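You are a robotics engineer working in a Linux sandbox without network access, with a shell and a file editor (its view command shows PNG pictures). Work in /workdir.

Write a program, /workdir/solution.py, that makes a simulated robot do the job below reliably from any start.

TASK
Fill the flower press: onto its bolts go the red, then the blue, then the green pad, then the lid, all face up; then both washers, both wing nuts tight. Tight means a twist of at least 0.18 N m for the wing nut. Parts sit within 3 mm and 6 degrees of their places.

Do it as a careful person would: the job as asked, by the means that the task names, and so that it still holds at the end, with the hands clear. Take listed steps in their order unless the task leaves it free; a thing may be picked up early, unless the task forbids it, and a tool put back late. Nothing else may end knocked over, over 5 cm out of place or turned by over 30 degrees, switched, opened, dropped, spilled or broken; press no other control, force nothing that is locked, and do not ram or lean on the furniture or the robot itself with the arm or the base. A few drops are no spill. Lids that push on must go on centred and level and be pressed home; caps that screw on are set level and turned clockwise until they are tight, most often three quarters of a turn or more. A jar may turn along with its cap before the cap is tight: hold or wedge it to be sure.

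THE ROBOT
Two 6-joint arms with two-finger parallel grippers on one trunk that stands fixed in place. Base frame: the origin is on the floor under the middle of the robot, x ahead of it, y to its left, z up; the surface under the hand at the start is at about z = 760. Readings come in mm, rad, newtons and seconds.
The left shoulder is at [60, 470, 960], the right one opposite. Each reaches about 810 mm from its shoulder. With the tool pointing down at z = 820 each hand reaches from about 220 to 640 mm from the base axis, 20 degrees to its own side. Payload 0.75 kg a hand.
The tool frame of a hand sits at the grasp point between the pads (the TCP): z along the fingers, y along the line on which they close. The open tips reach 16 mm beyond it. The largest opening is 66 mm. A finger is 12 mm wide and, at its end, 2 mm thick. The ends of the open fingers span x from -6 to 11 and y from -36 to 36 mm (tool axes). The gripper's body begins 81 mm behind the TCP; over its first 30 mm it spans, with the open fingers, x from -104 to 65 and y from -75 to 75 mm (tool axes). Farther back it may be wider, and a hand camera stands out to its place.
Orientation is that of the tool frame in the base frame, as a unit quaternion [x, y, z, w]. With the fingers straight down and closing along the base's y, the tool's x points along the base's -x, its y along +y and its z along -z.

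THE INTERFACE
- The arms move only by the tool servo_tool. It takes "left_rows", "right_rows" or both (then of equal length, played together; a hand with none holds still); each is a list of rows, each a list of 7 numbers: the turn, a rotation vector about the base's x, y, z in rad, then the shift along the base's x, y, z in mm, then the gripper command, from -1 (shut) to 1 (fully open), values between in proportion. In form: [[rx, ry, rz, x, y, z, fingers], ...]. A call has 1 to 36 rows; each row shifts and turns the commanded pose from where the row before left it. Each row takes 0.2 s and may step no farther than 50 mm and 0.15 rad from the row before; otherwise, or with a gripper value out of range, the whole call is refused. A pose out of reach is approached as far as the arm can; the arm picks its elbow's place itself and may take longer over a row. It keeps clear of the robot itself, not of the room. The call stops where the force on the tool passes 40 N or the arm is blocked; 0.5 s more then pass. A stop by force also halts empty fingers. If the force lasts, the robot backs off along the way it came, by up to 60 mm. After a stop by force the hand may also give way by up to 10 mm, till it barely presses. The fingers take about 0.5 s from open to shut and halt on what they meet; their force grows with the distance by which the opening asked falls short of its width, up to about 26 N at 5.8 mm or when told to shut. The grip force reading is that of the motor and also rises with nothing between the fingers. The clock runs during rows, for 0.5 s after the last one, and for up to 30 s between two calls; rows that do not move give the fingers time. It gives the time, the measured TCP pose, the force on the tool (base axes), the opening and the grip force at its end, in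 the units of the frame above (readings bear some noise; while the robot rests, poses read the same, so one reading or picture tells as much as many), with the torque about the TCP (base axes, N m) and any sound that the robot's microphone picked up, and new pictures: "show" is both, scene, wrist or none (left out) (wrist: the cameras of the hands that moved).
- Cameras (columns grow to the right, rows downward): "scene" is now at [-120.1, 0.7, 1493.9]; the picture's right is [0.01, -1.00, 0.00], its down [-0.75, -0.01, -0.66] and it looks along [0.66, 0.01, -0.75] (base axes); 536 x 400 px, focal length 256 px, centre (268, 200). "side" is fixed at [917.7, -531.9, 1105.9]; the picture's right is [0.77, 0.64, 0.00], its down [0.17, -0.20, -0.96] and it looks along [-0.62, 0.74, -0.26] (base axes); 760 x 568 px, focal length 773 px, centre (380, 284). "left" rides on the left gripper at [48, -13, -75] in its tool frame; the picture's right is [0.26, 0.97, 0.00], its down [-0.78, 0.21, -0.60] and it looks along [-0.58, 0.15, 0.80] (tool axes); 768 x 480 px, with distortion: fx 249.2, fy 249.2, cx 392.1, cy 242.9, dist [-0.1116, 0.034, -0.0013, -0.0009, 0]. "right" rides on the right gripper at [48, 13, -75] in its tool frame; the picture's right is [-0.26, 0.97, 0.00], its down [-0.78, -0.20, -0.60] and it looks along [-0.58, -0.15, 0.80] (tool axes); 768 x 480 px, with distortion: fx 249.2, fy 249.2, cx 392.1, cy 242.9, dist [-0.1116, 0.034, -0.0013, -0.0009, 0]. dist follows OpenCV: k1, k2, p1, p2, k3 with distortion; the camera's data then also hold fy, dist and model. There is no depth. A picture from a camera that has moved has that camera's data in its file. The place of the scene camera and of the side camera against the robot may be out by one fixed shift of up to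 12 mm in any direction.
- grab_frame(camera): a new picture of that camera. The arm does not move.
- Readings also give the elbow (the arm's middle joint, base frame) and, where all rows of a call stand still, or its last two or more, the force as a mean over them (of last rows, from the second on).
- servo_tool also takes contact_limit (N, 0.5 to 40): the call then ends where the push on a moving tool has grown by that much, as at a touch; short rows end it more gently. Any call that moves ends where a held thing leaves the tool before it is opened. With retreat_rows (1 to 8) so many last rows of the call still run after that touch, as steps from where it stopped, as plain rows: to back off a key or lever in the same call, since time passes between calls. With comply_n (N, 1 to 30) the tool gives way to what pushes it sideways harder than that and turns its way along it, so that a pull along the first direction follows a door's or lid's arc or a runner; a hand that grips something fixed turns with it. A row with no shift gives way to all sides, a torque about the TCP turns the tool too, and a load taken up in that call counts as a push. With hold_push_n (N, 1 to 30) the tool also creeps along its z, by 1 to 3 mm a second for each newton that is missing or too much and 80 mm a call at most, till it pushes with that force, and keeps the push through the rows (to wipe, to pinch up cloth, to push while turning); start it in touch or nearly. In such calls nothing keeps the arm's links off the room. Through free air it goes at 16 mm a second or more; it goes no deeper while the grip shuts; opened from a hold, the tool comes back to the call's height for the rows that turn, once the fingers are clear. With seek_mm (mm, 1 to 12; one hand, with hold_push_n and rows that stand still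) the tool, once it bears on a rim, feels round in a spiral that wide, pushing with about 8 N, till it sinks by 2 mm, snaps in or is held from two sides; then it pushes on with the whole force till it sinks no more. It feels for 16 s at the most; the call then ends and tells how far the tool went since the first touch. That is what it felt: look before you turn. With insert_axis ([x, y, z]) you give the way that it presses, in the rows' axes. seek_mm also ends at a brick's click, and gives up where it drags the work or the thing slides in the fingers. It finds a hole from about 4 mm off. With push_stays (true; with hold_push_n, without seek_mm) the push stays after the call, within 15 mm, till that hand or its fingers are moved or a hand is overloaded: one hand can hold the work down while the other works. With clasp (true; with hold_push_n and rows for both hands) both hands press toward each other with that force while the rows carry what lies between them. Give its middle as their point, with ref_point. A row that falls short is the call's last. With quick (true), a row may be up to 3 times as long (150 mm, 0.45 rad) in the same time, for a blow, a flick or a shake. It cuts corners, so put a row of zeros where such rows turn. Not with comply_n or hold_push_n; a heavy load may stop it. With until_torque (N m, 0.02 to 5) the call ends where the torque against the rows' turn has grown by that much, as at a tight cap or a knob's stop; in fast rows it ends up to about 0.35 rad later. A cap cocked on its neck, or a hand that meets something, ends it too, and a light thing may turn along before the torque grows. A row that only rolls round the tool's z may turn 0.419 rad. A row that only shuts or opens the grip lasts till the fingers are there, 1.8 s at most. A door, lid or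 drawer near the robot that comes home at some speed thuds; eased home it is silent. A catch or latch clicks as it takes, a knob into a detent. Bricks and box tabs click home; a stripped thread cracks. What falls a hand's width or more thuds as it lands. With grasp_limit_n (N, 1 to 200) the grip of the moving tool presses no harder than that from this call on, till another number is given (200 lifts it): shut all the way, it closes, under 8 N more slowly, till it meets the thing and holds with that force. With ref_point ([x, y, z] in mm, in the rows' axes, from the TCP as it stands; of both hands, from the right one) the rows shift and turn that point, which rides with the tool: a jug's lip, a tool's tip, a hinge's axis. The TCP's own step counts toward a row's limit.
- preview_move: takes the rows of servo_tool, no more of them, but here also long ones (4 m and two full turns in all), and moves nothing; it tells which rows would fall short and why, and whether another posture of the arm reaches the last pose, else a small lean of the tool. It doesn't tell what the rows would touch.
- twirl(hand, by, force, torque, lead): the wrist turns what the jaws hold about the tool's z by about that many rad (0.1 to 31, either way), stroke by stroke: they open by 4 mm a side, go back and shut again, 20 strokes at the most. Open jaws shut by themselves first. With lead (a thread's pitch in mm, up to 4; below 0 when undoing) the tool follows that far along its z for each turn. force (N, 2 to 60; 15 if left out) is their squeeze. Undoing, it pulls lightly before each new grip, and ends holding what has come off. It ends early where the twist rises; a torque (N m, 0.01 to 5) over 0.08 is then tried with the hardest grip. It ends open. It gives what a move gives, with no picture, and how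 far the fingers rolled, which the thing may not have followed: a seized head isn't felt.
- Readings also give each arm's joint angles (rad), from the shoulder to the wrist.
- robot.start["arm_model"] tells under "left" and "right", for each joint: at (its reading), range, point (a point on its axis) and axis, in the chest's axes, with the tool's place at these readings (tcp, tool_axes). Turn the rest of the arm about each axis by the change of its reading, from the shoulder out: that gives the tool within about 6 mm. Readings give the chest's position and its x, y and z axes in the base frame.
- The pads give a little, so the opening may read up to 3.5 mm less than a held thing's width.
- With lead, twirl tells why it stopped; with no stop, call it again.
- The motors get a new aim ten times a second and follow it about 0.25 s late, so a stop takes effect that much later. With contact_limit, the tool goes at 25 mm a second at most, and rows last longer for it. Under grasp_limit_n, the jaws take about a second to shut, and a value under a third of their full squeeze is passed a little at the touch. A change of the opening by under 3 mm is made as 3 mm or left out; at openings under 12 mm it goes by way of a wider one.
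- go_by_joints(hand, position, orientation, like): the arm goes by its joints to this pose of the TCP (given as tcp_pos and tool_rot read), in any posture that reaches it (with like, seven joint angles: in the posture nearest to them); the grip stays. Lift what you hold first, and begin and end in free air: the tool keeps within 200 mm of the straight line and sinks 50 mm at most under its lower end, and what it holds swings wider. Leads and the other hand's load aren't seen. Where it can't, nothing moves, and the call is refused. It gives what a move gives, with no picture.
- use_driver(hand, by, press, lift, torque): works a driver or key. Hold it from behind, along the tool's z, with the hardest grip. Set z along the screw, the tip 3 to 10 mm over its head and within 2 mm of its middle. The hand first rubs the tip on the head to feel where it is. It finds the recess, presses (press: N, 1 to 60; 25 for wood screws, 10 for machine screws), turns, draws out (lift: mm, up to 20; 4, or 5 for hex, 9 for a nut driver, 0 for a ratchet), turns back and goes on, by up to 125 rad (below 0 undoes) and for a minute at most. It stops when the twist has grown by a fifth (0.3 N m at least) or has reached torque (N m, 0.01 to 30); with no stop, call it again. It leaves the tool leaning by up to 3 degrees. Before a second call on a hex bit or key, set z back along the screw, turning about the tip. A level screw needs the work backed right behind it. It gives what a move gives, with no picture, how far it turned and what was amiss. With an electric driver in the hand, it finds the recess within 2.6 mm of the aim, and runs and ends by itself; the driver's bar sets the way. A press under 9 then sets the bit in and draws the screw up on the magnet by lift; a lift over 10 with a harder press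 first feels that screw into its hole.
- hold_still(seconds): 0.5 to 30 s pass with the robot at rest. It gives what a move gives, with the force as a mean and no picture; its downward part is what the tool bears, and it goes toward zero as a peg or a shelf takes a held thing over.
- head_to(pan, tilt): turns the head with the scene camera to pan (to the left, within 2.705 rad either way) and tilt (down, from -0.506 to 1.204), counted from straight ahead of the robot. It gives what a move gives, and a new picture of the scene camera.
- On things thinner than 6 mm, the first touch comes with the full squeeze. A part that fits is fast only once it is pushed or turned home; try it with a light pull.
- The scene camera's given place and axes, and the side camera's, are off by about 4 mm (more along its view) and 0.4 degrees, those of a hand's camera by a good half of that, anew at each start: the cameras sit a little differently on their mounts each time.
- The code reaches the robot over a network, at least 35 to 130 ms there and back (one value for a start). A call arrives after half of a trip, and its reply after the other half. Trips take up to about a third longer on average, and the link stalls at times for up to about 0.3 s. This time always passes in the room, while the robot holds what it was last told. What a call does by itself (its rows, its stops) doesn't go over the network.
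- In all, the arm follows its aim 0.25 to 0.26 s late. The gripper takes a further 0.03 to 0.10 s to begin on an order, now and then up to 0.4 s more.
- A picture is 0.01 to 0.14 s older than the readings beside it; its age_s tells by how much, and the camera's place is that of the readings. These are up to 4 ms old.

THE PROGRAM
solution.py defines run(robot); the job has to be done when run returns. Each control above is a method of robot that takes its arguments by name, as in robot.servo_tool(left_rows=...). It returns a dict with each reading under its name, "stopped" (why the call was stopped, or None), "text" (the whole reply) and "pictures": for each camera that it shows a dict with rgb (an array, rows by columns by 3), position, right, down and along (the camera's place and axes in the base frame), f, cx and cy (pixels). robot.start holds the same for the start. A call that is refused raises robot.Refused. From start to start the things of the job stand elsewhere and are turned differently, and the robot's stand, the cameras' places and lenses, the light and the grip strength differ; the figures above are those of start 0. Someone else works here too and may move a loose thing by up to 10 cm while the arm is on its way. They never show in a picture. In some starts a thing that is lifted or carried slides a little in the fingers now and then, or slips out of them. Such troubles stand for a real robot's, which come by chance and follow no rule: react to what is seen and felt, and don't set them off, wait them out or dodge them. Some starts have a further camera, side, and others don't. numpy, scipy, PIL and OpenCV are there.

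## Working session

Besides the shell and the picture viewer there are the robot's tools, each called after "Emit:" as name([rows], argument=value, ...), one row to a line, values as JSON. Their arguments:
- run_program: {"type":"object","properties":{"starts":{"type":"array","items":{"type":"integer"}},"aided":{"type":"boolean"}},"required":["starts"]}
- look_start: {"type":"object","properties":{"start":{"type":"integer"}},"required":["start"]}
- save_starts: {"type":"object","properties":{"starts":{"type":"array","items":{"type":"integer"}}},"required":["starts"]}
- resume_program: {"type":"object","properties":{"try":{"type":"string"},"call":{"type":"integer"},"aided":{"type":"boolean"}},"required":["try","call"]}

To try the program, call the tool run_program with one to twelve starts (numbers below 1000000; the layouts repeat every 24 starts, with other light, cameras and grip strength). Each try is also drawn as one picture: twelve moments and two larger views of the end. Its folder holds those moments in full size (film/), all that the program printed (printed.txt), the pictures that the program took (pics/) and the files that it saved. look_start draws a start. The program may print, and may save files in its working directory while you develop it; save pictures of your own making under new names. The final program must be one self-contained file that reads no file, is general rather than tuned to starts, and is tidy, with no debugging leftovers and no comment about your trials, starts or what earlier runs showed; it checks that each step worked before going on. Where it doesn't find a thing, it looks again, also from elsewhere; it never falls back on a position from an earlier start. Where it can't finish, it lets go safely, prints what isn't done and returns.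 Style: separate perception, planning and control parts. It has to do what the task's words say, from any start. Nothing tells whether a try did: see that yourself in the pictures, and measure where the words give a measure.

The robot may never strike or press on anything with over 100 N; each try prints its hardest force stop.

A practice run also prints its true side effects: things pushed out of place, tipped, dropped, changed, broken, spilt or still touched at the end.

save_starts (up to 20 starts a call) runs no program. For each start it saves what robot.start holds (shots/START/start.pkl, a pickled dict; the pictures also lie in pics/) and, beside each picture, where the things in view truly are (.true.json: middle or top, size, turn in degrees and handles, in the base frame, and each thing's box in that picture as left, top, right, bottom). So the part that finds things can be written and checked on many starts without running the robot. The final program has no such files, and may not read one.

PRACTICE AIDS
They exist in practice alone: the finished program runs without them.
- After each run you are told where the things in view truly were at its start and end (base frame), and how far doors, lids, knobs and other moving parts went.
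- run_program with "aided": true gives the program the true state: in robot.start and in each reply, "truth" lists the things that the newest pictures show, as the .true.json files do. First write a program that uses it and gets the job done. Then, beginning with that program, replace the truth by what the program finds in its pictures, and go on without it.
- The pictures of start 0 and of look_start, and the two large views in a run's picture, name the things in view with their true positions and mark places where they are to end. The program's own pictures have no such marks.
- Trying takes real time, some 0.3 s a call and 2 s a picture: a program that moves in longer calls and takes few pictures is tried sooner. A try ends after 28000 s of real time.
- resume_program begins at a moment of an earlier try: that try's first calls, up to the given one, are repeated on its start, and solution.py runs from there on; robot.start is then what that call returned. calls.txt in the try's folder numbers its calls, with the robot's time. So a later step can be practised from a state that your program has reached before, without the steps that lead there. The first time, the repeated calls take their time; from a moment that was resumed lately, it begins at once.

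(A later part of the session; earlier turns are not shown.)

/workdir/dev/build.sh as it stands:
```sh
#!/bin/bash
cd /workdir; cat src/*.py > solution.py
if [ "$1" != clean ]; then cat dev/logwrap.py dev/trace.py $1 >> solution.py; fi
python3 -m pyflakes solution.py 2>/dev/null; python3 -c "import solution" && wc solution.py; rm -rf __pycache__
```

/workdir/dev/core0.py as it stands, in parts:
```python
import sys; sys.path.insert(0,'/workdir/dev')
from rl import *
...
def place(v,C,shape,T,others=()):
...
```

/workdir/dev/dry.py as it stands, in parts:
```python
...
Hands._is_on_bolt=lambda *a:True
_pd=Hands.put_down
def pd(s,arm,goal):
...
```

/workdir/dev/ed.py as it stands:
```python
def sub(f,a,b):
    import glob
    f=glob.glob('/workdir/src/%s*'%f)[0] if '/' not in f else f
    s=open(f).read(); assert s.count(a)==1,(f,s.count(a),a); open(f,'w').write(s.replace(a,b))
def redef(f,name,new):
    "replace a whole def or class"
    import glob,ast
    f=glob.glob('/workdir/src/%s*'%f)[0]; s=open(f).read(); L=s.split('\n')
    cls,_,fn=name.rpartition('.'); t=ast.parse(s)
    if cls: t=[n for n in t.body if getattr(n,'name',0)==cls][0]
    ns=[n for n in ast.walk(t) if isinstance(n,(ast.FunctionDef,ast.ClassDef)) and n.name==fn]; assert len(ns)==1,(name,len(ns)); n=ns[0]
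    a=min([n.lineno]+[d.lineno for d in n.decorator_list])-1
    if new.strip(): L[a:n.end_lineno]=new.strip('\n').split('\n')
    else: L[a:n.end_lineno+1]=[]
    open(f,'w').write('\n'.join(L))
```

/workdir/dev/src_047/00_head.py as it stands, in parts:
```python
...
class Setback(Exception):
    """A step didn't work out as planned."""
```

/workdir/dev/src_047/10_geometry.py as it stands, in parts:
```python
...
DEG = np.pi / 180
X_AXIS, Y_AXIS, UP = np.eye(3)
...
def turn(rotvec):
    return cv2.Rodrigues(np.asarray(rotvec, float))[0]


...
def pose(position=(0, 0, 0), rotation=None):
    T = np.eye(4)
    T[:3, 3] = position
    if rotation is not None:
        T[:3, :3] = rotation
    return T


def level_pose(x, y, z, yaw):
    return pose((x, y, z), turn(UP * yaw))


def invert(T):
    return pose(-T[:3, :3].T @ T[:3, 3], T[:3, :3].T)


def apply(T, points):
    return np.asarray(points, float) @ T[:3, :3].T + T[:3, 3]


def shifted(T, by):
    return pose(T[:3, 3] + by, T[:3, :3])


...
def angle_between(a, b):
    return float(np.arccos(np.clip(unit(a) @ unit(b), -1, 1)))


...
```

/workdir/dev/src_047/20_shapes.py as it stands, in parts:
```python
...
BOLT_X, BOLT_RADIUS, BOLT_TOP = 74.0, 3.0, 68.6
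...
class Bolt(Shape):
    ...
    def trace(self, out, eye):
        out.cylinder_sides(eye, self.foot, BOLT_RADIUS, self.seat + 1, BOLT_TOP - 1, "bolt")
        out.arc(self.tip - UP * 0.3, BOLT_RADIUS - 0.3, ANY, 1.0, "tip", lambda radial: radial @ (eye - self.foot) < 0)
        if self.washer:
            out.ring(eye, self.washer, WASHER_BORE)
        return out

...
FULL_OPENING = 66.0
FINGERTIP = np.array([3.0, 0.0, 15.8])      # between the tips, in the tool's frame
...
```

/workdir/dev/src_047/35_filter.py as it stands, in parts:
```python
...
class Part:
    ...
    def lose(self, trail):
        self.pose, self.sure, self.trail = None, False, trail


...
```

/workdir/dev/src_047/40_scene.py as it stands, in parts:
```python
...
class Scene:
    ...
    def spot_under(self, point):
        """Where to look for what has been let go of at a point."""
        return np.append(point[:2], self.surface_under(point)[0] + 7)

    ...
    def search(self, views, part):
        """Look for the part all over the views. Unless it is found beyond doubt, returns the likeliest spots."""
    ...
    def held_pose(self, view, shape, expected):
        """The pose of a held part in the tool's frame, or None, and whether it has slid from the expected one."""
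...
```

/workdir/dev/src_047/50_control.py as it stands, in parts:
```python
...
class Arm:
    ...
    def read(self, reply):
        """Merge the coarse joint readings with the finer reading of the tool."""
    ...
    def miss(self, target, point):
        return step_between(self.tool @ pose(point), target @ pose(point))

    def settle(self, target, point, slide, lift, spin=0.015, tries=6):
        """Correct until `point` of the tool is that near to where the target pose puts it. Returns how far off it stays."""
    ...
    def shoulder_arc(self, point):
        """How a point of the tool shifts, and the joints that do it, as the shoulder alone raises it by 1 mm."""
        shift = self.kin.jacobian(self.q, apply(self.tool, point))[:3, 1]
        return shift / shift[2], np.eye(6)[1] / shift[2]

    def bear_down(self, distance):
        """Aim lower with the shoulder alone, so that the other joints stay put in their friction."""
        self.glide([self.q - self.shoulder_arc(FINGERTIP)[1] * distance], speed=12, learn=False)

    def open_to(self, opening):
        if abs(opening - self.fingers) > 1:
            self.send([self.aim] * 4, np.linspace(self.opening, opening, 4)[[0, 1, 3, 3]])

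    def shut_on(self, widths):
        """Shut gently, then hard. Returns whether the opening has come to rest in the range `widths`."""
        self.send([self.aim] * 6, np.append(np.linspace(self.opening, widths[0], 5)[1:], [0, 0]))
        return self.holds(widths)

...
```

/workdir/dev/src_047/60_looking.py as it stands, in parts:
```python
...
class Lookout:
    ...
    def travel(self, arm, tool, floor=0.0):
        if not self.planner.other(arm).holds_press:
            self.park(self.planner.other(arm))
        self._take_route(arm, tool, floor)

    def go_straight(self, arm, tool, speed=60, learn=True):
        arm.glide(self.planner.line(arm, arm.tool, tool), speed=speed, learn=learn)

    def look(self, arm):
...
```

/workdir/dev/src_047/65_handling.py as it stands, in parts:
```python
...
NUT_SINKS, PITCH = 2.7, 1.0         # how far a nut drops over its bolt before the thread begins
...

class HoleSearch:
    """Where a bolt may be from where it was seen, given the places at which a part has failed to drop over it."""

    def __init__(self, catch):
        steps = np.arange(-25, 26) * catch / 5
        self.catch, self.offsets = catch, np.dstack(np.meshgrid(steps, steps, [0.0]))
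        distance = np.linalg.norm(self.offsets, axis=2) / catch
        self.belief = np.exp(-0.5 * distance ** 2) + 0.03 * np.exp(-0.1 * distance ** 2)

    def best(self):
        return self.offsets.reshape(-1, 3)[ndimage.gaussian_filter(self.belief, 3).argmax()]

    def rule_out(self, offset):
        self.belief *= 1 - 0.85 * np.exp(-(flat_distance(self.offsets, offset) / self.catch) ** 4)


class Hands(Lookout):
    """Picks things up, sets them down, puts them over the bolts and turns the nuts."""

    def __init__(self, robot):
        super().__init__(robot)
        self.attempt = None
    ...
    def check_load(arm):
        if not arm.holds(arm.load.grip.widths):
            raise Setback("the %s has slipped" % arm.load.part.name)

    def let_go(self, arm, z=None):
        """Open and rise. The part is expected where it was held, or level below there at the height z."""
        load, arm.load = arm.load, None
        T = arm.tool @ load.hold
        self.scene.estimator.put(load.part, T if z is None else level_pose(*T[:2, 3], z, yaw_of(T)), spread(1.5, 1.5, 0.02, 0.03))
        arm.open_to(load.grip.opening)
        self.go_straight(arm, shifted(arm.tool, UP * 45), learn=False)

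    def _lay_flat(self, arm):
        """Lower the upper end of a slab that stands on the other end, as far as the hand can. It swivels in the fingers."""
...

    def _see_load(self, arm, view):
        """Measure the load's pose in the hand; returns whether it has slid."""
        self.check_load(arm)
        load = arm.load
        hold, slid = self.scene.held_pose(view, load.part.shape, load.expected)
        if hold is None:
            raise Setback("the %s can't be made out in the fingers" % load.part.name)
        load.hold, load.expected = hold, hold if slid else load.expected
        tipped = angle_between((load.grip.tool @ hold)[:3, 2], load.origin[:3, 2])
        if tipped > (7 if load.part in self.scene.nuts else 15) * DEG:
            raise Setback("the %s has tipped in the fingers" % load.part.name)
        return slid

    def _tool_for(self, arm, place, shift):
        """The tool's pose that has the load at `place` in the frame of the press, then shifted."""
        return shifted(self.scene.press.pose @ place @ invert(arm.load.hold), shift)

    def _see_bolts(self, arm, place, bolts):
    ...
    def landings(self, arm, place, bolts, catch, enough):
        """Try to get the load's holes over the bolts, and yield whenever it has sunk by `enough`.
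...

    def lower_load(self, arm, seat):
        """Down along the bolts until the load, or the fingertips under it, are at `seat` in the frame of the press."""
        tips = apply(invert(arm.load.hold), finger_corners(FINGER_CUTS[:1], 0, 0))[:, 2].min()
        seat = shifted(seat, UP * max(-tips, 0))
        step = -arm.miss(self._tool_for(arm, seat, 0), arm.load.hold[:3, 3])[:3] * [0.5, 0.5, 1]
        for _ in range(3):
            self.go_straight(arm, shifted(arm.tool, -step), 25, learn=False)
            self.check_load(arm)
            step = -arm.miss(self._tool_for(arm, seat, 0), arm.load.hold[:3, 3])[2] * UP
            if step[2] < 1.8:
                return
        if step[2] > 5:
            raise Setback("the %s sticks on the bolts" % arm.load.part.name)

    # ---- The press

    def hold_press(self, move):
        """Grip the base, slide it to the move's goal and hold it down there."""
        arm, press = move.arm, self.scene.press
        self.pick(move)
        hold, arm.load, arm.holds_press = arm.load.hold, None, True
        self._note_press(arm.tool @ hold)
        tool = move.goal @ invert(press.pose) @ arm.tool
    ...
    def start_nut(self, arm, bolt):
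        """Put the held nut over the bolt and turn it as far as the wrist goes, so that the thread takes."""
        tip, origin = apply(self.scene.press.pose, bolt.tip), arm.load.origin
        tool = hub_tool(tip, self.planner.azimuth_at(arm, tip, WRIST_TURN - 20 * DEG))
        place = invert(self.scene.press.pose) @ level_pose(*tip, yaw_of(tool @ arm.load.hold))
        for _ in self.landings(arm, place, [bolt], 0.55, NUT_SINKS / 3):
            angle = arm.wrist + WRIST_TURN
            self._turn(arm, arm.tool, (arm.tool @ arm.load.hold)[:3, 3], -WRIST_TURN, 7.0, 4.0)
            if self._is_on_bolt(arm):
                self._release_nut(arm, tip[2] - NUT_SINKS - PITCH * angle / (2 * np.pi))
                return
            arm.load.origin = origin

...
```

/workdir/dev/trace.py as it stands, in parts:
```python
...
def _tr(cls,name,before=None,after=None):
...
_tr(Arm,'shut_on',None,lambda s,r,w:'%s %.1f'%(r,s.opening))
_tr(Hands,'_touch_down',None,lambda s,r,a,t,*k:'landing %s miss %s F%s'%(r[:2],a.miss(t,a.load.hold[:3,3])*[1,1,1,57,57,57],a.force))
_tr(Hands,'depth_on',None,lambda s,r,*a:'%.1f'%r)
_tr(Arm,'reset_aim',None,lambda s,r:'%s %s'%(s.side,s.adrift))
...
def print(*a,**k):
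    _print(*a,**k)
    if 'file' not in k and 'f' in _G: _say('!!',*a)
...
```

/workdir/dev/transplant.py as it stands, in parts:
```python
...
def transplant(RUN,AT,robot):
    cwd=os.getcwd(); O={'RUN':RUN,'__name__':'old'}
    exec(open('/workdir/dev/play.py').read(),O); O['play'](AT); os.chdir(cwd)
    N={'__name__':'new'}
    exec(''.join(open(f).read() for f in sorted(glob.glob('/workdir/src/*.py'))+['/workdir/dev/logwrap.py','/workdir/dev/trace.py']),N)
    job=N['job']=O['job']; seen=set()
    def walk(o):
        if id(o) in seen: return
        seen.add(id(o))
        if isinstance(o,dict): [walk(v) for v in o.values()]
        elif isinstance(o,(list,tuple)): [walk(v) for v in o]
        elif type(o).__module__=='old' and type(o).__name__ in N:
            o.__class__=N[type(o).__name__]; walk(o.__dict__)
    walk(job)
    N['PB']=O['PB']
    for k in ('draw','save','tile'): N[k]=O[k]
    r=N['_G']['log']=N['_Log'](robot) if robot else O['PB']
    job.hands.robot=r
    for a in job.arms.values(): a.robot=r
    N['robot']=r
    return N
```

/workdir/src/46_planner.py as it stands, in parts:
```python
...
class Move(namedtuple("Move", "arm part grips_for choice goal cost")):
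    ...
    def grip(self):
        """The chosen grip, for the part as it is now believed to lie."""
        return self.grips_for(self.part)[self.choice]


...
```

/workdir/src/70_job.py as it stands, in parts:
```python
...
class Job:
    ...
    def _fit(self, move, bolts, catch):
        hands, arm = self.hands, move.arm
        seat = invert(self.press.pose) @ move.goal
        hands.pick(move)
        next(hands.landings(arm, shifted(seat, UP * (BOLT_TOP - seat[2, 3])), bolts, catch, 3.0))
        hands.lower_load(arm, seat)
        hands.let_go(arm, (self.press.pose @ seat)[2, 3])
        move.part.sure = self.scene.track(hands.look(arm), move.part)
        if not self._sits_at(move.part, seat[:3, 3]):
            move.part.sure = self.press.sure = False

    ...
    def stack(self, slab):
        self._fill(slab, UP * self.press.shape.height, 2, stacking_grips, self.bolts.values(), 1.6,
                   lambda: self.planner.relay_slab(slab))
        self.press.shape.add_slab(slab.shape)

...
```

```bash
cd /workdir; cat > /tmp/st.py <<'E'
import glob,re,collections
import numpy as np
rows=[]
for f in sorted(glob.glob('/workdir/runs/0[34]*/trace.txt')):
    run=f.split('/')[-2]
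    if int(run[:3])<33: continue
    L=open(f).read().split('\n'); part=None
    for i,l in enumerate(L):
        m=re.search(r' pick (left|right) (red pad|blue pad|green pad|lid|washer|wing nut|press)',l)
        if m: part=m.group(2); n=0; prev=None
        m=re.search(r'held_pose -> \[(.*)\] (True|False)',l)
        if m and part and 'touch_down' not in ' '.join(L[i-2:i]): prev=np.array(m.group(1).split(),float)
        if '_touch_down' in l and part and part!='wing nut' and i+3<len(L):
            a=re.search(r'depth_on -> (\S+)',L[i+1]); h=re.search(r'held_pose -> \[(.*)\] (True|False)',L[i+2]); b=re.search(r'depth_on -> (\S+)',L[i+3])
            if a and h and b:
                hp=np.array(h.group(1).split(),float); n+=1
                rows.append((run,part,n,float(a.group(1)),float(b.group(1)),hp[4]-(prev[4] if prev is not None else 0),hp[0],h.group(2),'let_go' in L[i+4]))
                prev=hp
print(len(rows))
S=[r for r in rows if r[1]!='washer']; W=[r for r in rows if r[1]=='washer']
for nm,R in(('slab',S),('washer',W)):
    print(nm,len(R),'ok',sum(r[-1] for r in R),'first',sum(r[-1] and r[2]==1 for r in R))
    print(' ok depths',np.histogram([r[4] for r in R if r[-1]],np.arange(0,13))[0])
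    print(' no depths',np.histogram([r[4] for r in R if not r[-1]],np.arange(-6,13))[0])
    print(' pitched',sum(abs(r[5])>1.5 for r in R))
for r in S:
    if abs(r[5])>1.5 or (r[-1] and r[4]<5): print(r[:5],'%.1f'%r[5],r[6:])
E
python3 /tmp/st.py
```

```text
91
slab 65 ok 48 first 41
 ok depths [ 0  0  0  0  1  3 14 14 11  2  1  2]
 no depths [0 0 0 0 8 6 2 1 0 0 0 0 0 0 0 0 0 0]
 pitched 6
washer 26 ok 24 first 22
 ok depths [0 0 0 0 1 2 4 5 6 5 1 0]
 no depths [0 0 0 0 0 2 0 0 0 0 0 0 0 0 0 0 0 0]
 pitched 2
('040_start132', 'red pad', 1, 3.3, 0.1) -3.6 (np.float64(-0.02), 'False', False)
('040_start132', 'red pad', 2, 1.2, 1.1) -4.0 (np.float64(8.9), 'True', False)
('040_start132', 'red pad', 3, 0.6, -0.2) 7.7 (np.float64(-9.16), 'False', False)
('040_start132', 'red pad', 4, 2.7, 5.9) -4.4 (np.float64(-3.89), 'False', True)
('040_start132', 'blue pad', 1, 3.9, 0.1) -3.5 (np.float64(0.53), 'False', False)
('040_start132', 'green pad', 1, 3.6, -0.9) -4.2 (np.float64(-0.15), 'False', False)
('040_start142', 'green pad', 1, 4.7, 4.5) 0.0 (np.float64(-0.0), 'False', True)
```

```bash
cd /workdir; for r in 049 050; do tail -2 runs/${r}_start179/solution.py | cut -c1-200; cat runs/${r}_start179/printed.txt | cut -c1-200; done; sed -n 385,403p runs/048_start179/calls.txt | tr '\n' ';'; sed -n '/^class Nut/,/^class [A-Z]/p' src/20_shapes.py; grep -n "FINGER" src/20_shapes.py | head
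```

```text
        if not stuck(): break
KINDS=['probe',('A',5,15),('B',5,.5),('B',5,-.5),('C',5,.6)]
start [ 498.2 -193.   808. ] [0.2, 0.0, -0.2] 42.1 None
[[-0.81 -0.57  0.1 ]
 [-0.56  0.82  0.14]
 [-0.17  0.06 -0.98]]
probe opening 10.3
down [ 501.6 -190.8  772.4] [0.1, 0.3, 1.3] 42.4 None
drag [ 493.2 -179.4  770.1] [0.8, -0.2, 0.7] 42.4 None
('A', 5, 15)
probe opening 10.3
down [ 501.7 -191.5  770.4] [1.4, 1.1, 0.6] 42.3 None
('B', 5, 0.5)
probe opening 10.3
down [ 501.2 -190.3  773.3] [-0.9, 0.7, 1.4] 42.3 None
('B', 5, -0.5)
probe opening 4.6
        if not stuck(): break
KINDS=[('A',18,0),('A',18,20),('A',18,-20),('C',18,.6)]
start [ 498.2 -193.   808. ] [0.2, 0.0, -0.2] 42.1 None
[[-0.81 -0.57  0.1 ]
 [-0.56  0.82  0.14]
 [-0.17  0.06 -0.98]]
down [ 501.8 -188.9  762.8] [-1.0, -0.5, 5.7] 42.3 None
drag [ 501.8 -188.7  762.5] [-1.8, 0.3, 7.0] 42.3 None
('A', 18, 0)
probe opening 4.2
385 804.0 s hold_still;386 804.1 s grab_frame;387 805.8 s servo_tool;388 806.9 s hold_still;389 806.9 s grab_frame;390 808.5 s servo_tool;391 810.0 s servo_tool;392 811.6 s servo_tool;393 814.4 s servo_tool;394 818.6 s servo_tool;395 820.2 s servo_tool;396 821.6 s servo_tool;397 823.0 s servo_tool;398 824.4 s servo_tool;399 825.9 s servo_tool;400 828.7 s servo_tool;401 833.0 s servo_tool;402 834.8 s servo_tool;403 835.8 s hold_still;class Nut(Shape):
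    """The wings spread along x."""

    colour, size, height = "steel", 2 * WING[WING_TIP, 0], HUB_HEIGHT
    middle, waist, width = UP * 8.0, UP * WING[WING_TIP, 1], 2 * HUB_RADIUS
    face = np.array([(x * side, 0, z) for side in (-1, 1) for x, z in ((2, 4), (8, 6), (11, 10), (13, 14))], float)
    least_support, fair_support, sure_support = 0.33, 0.4, 0.48
    solids = [Cylinder(UP * 0, HUB_RADIUS, HUB_HEIGHT)] + [
        Prism(np.insert(WING * [side, 1], 1, -WING_THICKNESS / 2, 1), Y_AXIS * WING_THICKNESS) for side in (-1, 1)]

    def outline(self, eye):
        out = Outline()
        out.ring(eye, self.solids[0], HUB_BORE)
        for wing in self.solids[1:]:
            out.prism(eye, wing, 1.5, 1.0, "wing")
        out.done()
        return out.select(~self.hides(eye, out.point))

    def rests(self):
        """It stands, lies on its hub with level wings or one wing down, or leans on both wings."""
        lying = np.array([(90, 0), (90, -15), (90, 15), (119, 0)]) * DEG
        return ([self.resting(yaw) for yaw in np.arange(0, 180, 7.5) * DEG]
                + [self.resting(yaw, *angles) for yaw in np.arange(0, 360, 10) * DEG for angles in lying])

    def freedom(self, T):
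        if T[2, 2] > 0.7:
            return spread(3, 0.15, 0.005, 0.1)
        roll = np.append(np.zeros(3), 0.15 * T[:3, 2])
        return spread(3, 0.3, 0.02, 0.1) + np.outer(roll, roll)


class Rack(Shape):
353:FINGERTIP = np.array([3.0, 0.0, 15.8])      # between the tips, in the tool's frame
355:FINGER_CUTS = np.array([(FINGERTIP[2], 4.7, 0.1, 3), (-45, 23.3, 4.8, 21), (-55, 30, 5.5, 29), (-81, 26, 7, 40)])
359:    return np.array([(FINGERTIP[0] + sx * half, side * (opening / 2 + y), z)
389:        profile = np.array([(FINGERTIP[0] + sx * FINGER_CUTS[i, 1], 0, FINGER_CUTS[i, 0])
392:        cuts = np.concatenate([np.linspace(a, b, n) for a, b, n in zip(FINGER_CUTS, FINGER_CUTS[1:], (17, 3, 5))])
```

```bash
cd /workdir; cp -r src dev/src_048; cat > /tmp/e.py <<'E'
import sys; sys.path.insert(0,'/workdir/dev')
from ed import *
redef('65','HoleSearch','''
class HoleSearch:
    """How the bolts may stand from where they were seen, given the landings that have failed. A guess is a shift along x
    and y and a turn about the load's middle; `spokes` lead from there to the bolts."""

    def __init__(self, catch, spokes):
        steps = np.arange(-25, 26) * catch / 5
        self.guesses = np.stack(np.meshgrid(steps, steps, steps[10:-10] / BOLT_X if len(spokes) > 1 else [0.0]), -1)
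        self.catch, self.shifts = catch, [np.array([[1, 0], [0, 1], [-y, x]]) for x, y, _ in spokes]
        distance = np.linalg.norm(self.guesses * [1, 1, 1.5 * BOLT_X], axis=-1) / catch
        self.belief = np.exp(-0.5 * distance ** 2) + 0.03 * np.exp(-0.1 * distance ** 2)

    def best(self):
        return self.guesses.reshape(-1, 3)[ndimage.gaussian_filter(self.belief, 3).argmax()]

    def note_failure(self, tried, depths):
        """A slab that has tilted has dropped over the bolt at its lower end."""
        near = np.array([np.exp(-(np.linalg.norm((self.guesses - tried) @ shift, axis=-1) / self.catch) ** 4) for shift in self.shifts])
        dropped = depths > depths.min() + 4.5
        self.belief *= (0.1 + near[dropped]).prod(0) * (1 - 0.85 * near[~dropped].max(0))
''')
redef('65','Hands.put_down','''
    def _shed(self, arm, released):
        """A nut may stay wedged on a finger by its wings: feel for it, and press it off where it was to be left."""
        opening = arm.fingers
        for depth in (8, 12, 16, 16):
            wedged = arm.shut_on((5, FULL_OPENING))
            arm.open_to(opening)
            if not wedged:
                return
            self.go_straight(arm, released, 30, learn=False)
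            arm.bear_down(depth)
            self.go_straight(arm, shifted(released, UP * 45), learn=False)

    def put_down(self, arm, goal):
        """How the part has come to rest remains to be seen."""
        part, tool = arm.load.part, goal @ invert(arm.load.hold)
        self.travel(arm, shifted(tool, UP * 10))
        self.check_load(arm)
        self.go_straight(arm, shifted(tool, UP * 1.5), 25)
        arm.settle(shifted(tool, UP * 1.5), FINGERTIP, 3, 1.2, 0.05, tries=3)
        arm.bear_down(1.5)
        if not part.shape.small and abs(goal[2, 0]) > 0.8:
            self._lay_flat(arm)
        self.let_go(arm)
        part.lose(self.scene.spot_under(part.middle))
        if part in self.scene.nuts:
            self._shed(arm, tool)
''')
redef('65','Hands._see_load','''
    def _see_load(self, arm, view):
        """Measure the load's pose in the hand; returns how far its middle has slid."""
        self.check_load(arm)
        load, before = arm.load, arm.load.hold
        hold, slid = self.scene.held_pose(view, load.part.shape, load.expected)
        if hold is None:
            raise Setback("the %s can't be made out in the fingers" % load.part.name)
        swivelled = np.abs(apply(hold - load.expected, load.part.shape.hull)).max() > 4
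        load.hold, load.expected = hold, hold if slid or swivelled else load.expected
        tipped = angle_between((load.grip.tool @ hold)[:3, 2], load.origin[:3, 2])
        if tipped > (7 if load.part in self.scene.nuts else 15) * DEG:
            raise Setback("the %s has tipped in the fingers" % load.part.name)
        return slid * np.linalg.norm((hold - before)[:3, 3])
''')
redef('65','Hands._touch_down','''
    def _touch_down(self, arm, tool, catch, push):
        """Bring the load just over its place and bear down. Returns how far from there it landed, in x, y and turn."""
        point = arm.load.hold[:3, 3]
        self.go_straight(arm, shifted(tool, UP * 6), learn=False)
        arc = arm.shoulder_arc(point)[0]
        spin = 0.03 if arm.load.part.shape.small else 0.005
        arm.settle(shifted(tool, arc * 3.5), point, catch, 1.4, spin, tries=4)
        height = -arm.miss(tool, point)[2]
        arm.settle(shifted(tool, arc * height), point, 0.4 * catch, 1.0, spin)
        landing = -arm.miss(tool, point)
        arm.bear_down(landing[2] + push)
        return np.append((landing[:3] - arc * landing[2])[:2], landing[5])
''')
redef('65','Hands.depth_on','''
    def _depths_on(self, arm, bolts):
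        """How far the load's underside is below the tip of each bolt."""
        return apply(invert(arm.tool @ arm.load.hold) @ self.scene.press.pose, [bolt.tip for bolt in bolts])[:, 2]
''')
redef('65','Hands.landings','''
    def _landings(self, arm, place, bolts, catch, push):
        """Try to get the load's holes over the bolts, and yield whenever it seems to sink.
        At `place` its underside is level with their tips; it drops over them from up to `catch` off."""
        spokes = [self.scene.press.pose[:3, :3] @ (bolt.tip - place[:3, 3]) for bolt in bolts]
        search, levels, sinking = HoleSearch(catch, spokes), [0.0], False
        for attempt in range(12):
            if sinking or attempt % 4 == 0:
                self._see_bolts(arm, place, bolts)
            guess, level = search.best(), np.clip(np.median(levels), -2.5, 1.5)
            tool = self._tool_for(arm, place @ level_pose(0, 0, 0, guess[2]), (*guess[:2], -level))
            landing = guess + self._touch_down(arm, tool, catch, push)
            slide = self._see_load(arm, self.look(arm))
            levels.append(self._depths_on(arm, bolts).min())
            sinking = levels[-1] > level + 0.9
            if sinking:
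                yield
            depths = self._depths_on(arm, bolts)
            search.note_failure(landing, depths)
            if slide > catch:
                search = HoleSearch(catch, spokes)
            self.go_straight(arm, shifted(arm.tool, UP * max(8, depths.max() + 4)), 30, learn=False)
        raise Setback("the %s won't go over the bolt" % arm.load.part.name)

    def _sinks_on(self, arm, bolts):
        """Aim lower once more: a load that only rests on a bolt's tip stays there."""
        before = self._depths_on(arm, bolts).min()
        self.go_straight(arm, shifted(arm.tool, -UP * 7), 12, learn=False)
        self._see_load(arm, self.look(arm))
        return self._depths_on(arm, bolts).min() > min(before + 3, 8)
''')
sub('65','    def lower_load(','    def _lower_load(')
sub('65','''            raise Setback("the %s sticks on the bolts" % arm.load.part.name)
''','''            raise Setback("the %s sticks on the bolts" % arm.load.part.name)

    def slip_on(self, arm, seat, bolts, catch):
        """Put the held slab or washer over the bolts and leave it at `seat` in the frame of the press."""
        for _ in self._landings(arm, shifted(seat, UP * (BOLT_TOP - seat[2, 3])), bolts, catch, 9.0):
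            if self._sinks_on(arm, bolts):
                break
        self._lower_load(arm, seat)
        self.let_go(arm, (self.scene.press.pose @ seat)[2, 3])
''')
sub('65','self.landings(arm, place, [bolt], 0.55, NUT_SINKS / 3)','self._landings(arm, place, [bolt], 0.55, 7.0)')
sub('70','''        next(hands.landings(arm, shifted(seat, UP * (BOLT_TOP - seat[2, 3])), bolts, catch, 3.0))
        hands.lower_load(arm, seat)
        hands.let_go(arm, (self.press.pose @ seat)[2, 3])
''','''        hands.slip_on(arm, seat, bolts, catch)
''')
sub('/workdir/dev/trace.py',"_tr(Hands,'depth_on',None,lambda s,r,*a:'%.1f'%r)","_tr(Hands,'_depths_on',None,lambda s,r,*a:'%s'%r)\n_tr(Hands,'_sinks_on',None,lambda s,r,*a:'%s'%r)\n_tr(HoleSearch,'best',None,lambda s,r:r.any() and '%s'%(r*[1,1,74]))")
sub('/workdir/dev/trace.py',"(r[:2],a.miss","(r*[1,1,74],a.miss")
E
python3 /tmp/e.py; sed -n '/^def apply/,/^def /p;/^def shifted/,/^def /p' src/10_geometry.py; dev/build.sh; cat dev/drops.py dev/hard.py
```

```text
def apply(T, points):
    return np.asarray(points, float) @ T[:3, :3].T + T[:3, 3]


def shifted(T, by):
def shifted(T, by):
    return pose(T[:3, 3] + by, T[:3, :3])


def hinged(T, point, rotvec):
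  2954  17345 148590 solution.py

_D={'rng':None,'left':None,'done':[]}
_pk0=Hands.pick
def _pk1(s,move):
    _D['left']=None
    if _D['rng'] is None: _D['rng']=np.random.default_rng(int(abs(sum(s.robot.start['left_tcp_pos'])*10+s.robot.start['pictures']['left']['cx']*1000)))
    _pk0(s,move); g=_D['rng']; p=move.part; key=(p,move.grips_for is hub_grips)
    if p is not s.scene.press and key not in _D['done']:
        _D['done'].append(key)
        if g.random()<(.4 if p in s.scene.nuts and not key[1] else .8 if p.shape.small else .3): _D['left']=g.uniform(.3 if p.shape.small else .6,1); _D['skip']=0
_f0=Arm.follow
def _f1(s,path,learn=True,rest=True):
    if s.load and _D['left'] is not None:
        n=max(3,int(len(path)*_D['left'])); _D['left']=None; aims=[s.command_for(q) for q in path[:n]]
        s.send(aims+[aims[-1]]*7,[0]*(n-1)+[min(s.opening+16,66)]*4+[0]*4); _say('DROP',s.load.part.name,_ps(s.tool@s.load.hold),s.opening)
        s.adrift=True; raise Setback('injected drop')
    _f0(s,path,learn,rest)
Hands.pick=_pk1; Arm.follow=_f1

_D={'rng':None,'done':[]}
def _rng(s):
    if _D['rng'] is None:
        g=_D['rng']=np.random.default_rng(int(abs(sum(s.robot.start['left_tcp_pos'])*10+s.robot.start['pictures']['left']['cx']*1000)))
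        _D['flip']=[*s.scene.pads,s.scene.lid][g.integers(4)]
    return _D['rng']
_pk0=Hands.pick
def _pk1(s,move):
    g=_rng(s); _pk0(s,move); p=move.part; a=move.arm
    if p.shape.small and p not in _D['done'] and (p in s.scene.washers or move.grips_for is hub_grips):
        _D['done'].append(p)
        if g.random()<.6:
            at=apply(s.scene.press.pose,[OUTWARD[a.side]*g.uniform(20,75),-g.uniform(42,55),0]); at[2]=TABLE_Z+45
            T=pose(at,hand_axes(azimuth_of(at-a.kin.shoulder),10*DEG))
            if a.kin.solve(T) is None: T=pose(at,hand_axes(azimuth_of(at-a.kin.shoulder),25*DEG))
            s.travel(a,shifted(T,UP*25)); a.send([a.aim]*8,[min(a.opening+16,66)]*4+[0]*4); _say('DROP',p.name,_ps(a.tool@a.load.hold))
            raise Setback('injected drop')
Hands.pick=_pk1
_st0=Job.stack
def _st1(s,slab):
    _rng(s.hands)
    if slab is _D['flip']:
        _D['flip']=None; s.hands.locate(slab); T=slab.pose; slab.pose=slab.shape.turned_over(T); m=s.planner.relay_slab(slab); _say('FLIP',m and m.cost)
        if m: s.hands.carry(m)
        else: slab.pose=T
    _st0(s,slab)
Job.stack=_st1
_sp0=Job.steps
def _sp1(s):
    L=list(_sp0(s)); return L[:-1]+[('again',functools.partial(s.fasten,'right'))]+L[-1:]
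Job.steps=_sp1
_fa0=Job.fasten
def _fa1(s,side):
    nut=s._nut_for(side); b=s.bolts[side]
    if side in _D:
        b.solids.pop(); s.hands.locate(s.press); s.scene.estimator.put(nut,s.press.pose@_D.pop(side),spread(1.5,.5,.02,.1))
    _fa0(s,side); _D[side]=_D['last']
_tn0=Hands.turn_nut
def _tn1(s,arm,nut,seat):
    r=_tn0(s,arm,nut,seat); _D['last']=invert(s.scene.press.pose)@nut.pose
    if not r and _rng(s).random()<.05: raise Setback('injected break')
    return r
Job.fasten=_fa1; Hands.turn_nut=_tn1
_ac0=Scene._accept
def _ac1(s,part,match,enough):
    g=_D['rng']
    if g is not None and part.shape.small and enough==part.shape.fair_support and not _D.pop('low',0) and match.support>enough and g.random()<.4:
        _D['low']=1; enough=2
    return _ac0(s,part,match,enough)
Scene._accept=_ac1
```

```bash
cd /workdir; export OMP_NUM_THREADS=1 OPENBLAS_NUM_THREADS=1; cat > /tmp/hs.py <<'E'
import sys; sys.path.insert(0,'/workdir')
import numpy as np, time
import solution as S
g=np.random.default_rng(0)
sp=[np.array([0,74.,0]),np.array([0,-74.,0])]
def trial(e,use):
    s=S.HoleSearch(1.6,sp if use else [np.zeros(3)]); 
    for n in range(1,13):
        b=s.best(); t=b+g.normal(0,[.3,.3,.3/74]); real=t+g.normal(0,[.15,.15,.1/74])
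        ok=np.array([np.linalg.norm((real-e)@np.array([[1,0],[0,1],[-y,x]]))<1.6 for x,y,_ in sp])
        if ok.all(): return n
        s.note_failure(t,ok*9.0 if use else np.zeros(1))
    return 13
for sd,sy in ((.8,.5),(1.3,1.0)):
    E=g.normal(0,[sd,sd,sy/74],(120,3))
    for use in (0,1):
        t=time.time(); r=np.array([trial(e,use) for e in E]); print(sd,sy,use,r.mean().round(2),np.bincount(r)[1:],(time.time()-t)/r.sum())
E
python3 /tmp/hs.py; rm -rf __pycache__
```

```text
Traceback (most recent call last):
  File "/tmp/hs.py", line 17, in <module>
    t=time.time(); r=np.array([trial(e,use) for e in E]); print(sd,sy,use,r.mean().round(2),np.bincount(r)[1:],(time.time()-t)/r.sum())
                               ~~~~~^^^^^^^
  File "/tmp/hs.py", line 9, in trial
    b=s.best(); t=b+g.normal(0,[.3,.3,.3/74]); real=t+g.normal(0,[.15,.15,.1/74])
  File "/workdir/solution.py", line 2902, in g
    if m: _say(name,'->',m)
          ~~~~^^^^^^^^^^^^^
  File "/workdir/solution.py", line 2893, in _say
    def _say(*a): print('%4d %5.0f %s'%(_G['log'].n-1,_G['t'],' '*_G['d'])+' '.join(str(x) for x in a),flush=True,file=_G.get('f'))
                                        ^^^^^^^^^^^
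AttributeError: 'NoneType' object has no attribute 'n'
```

```bash
cd /workdir; export OMP_NUM_THREADS=1 OPENBLAS_NUM_THREADS=1; sed -i 's/^import solution as S/import solution as S; S._say=lambda *a:None/' /tmp/hs.py; python3 /tmp/hs.py; rm -rf __pycache__
```

```text
0.8 0.5 0 2.43 [72 17  8  7  6  2  1  0  1  0  1  0  5] 0.00038873169520129894
0.8 0.5 1 1.61 [76 25 12  4  3] 0.005507795304214399
1.3 1.0 0 5.92 [30 16 14  9  3  3  3  3  1  0  4  2 32] 0.00039743974742004136
1.3 1.0 1 3.22 [31 24 25 12 10  9  3  2  1  1  0  1  1] 0.006211751499225311
```

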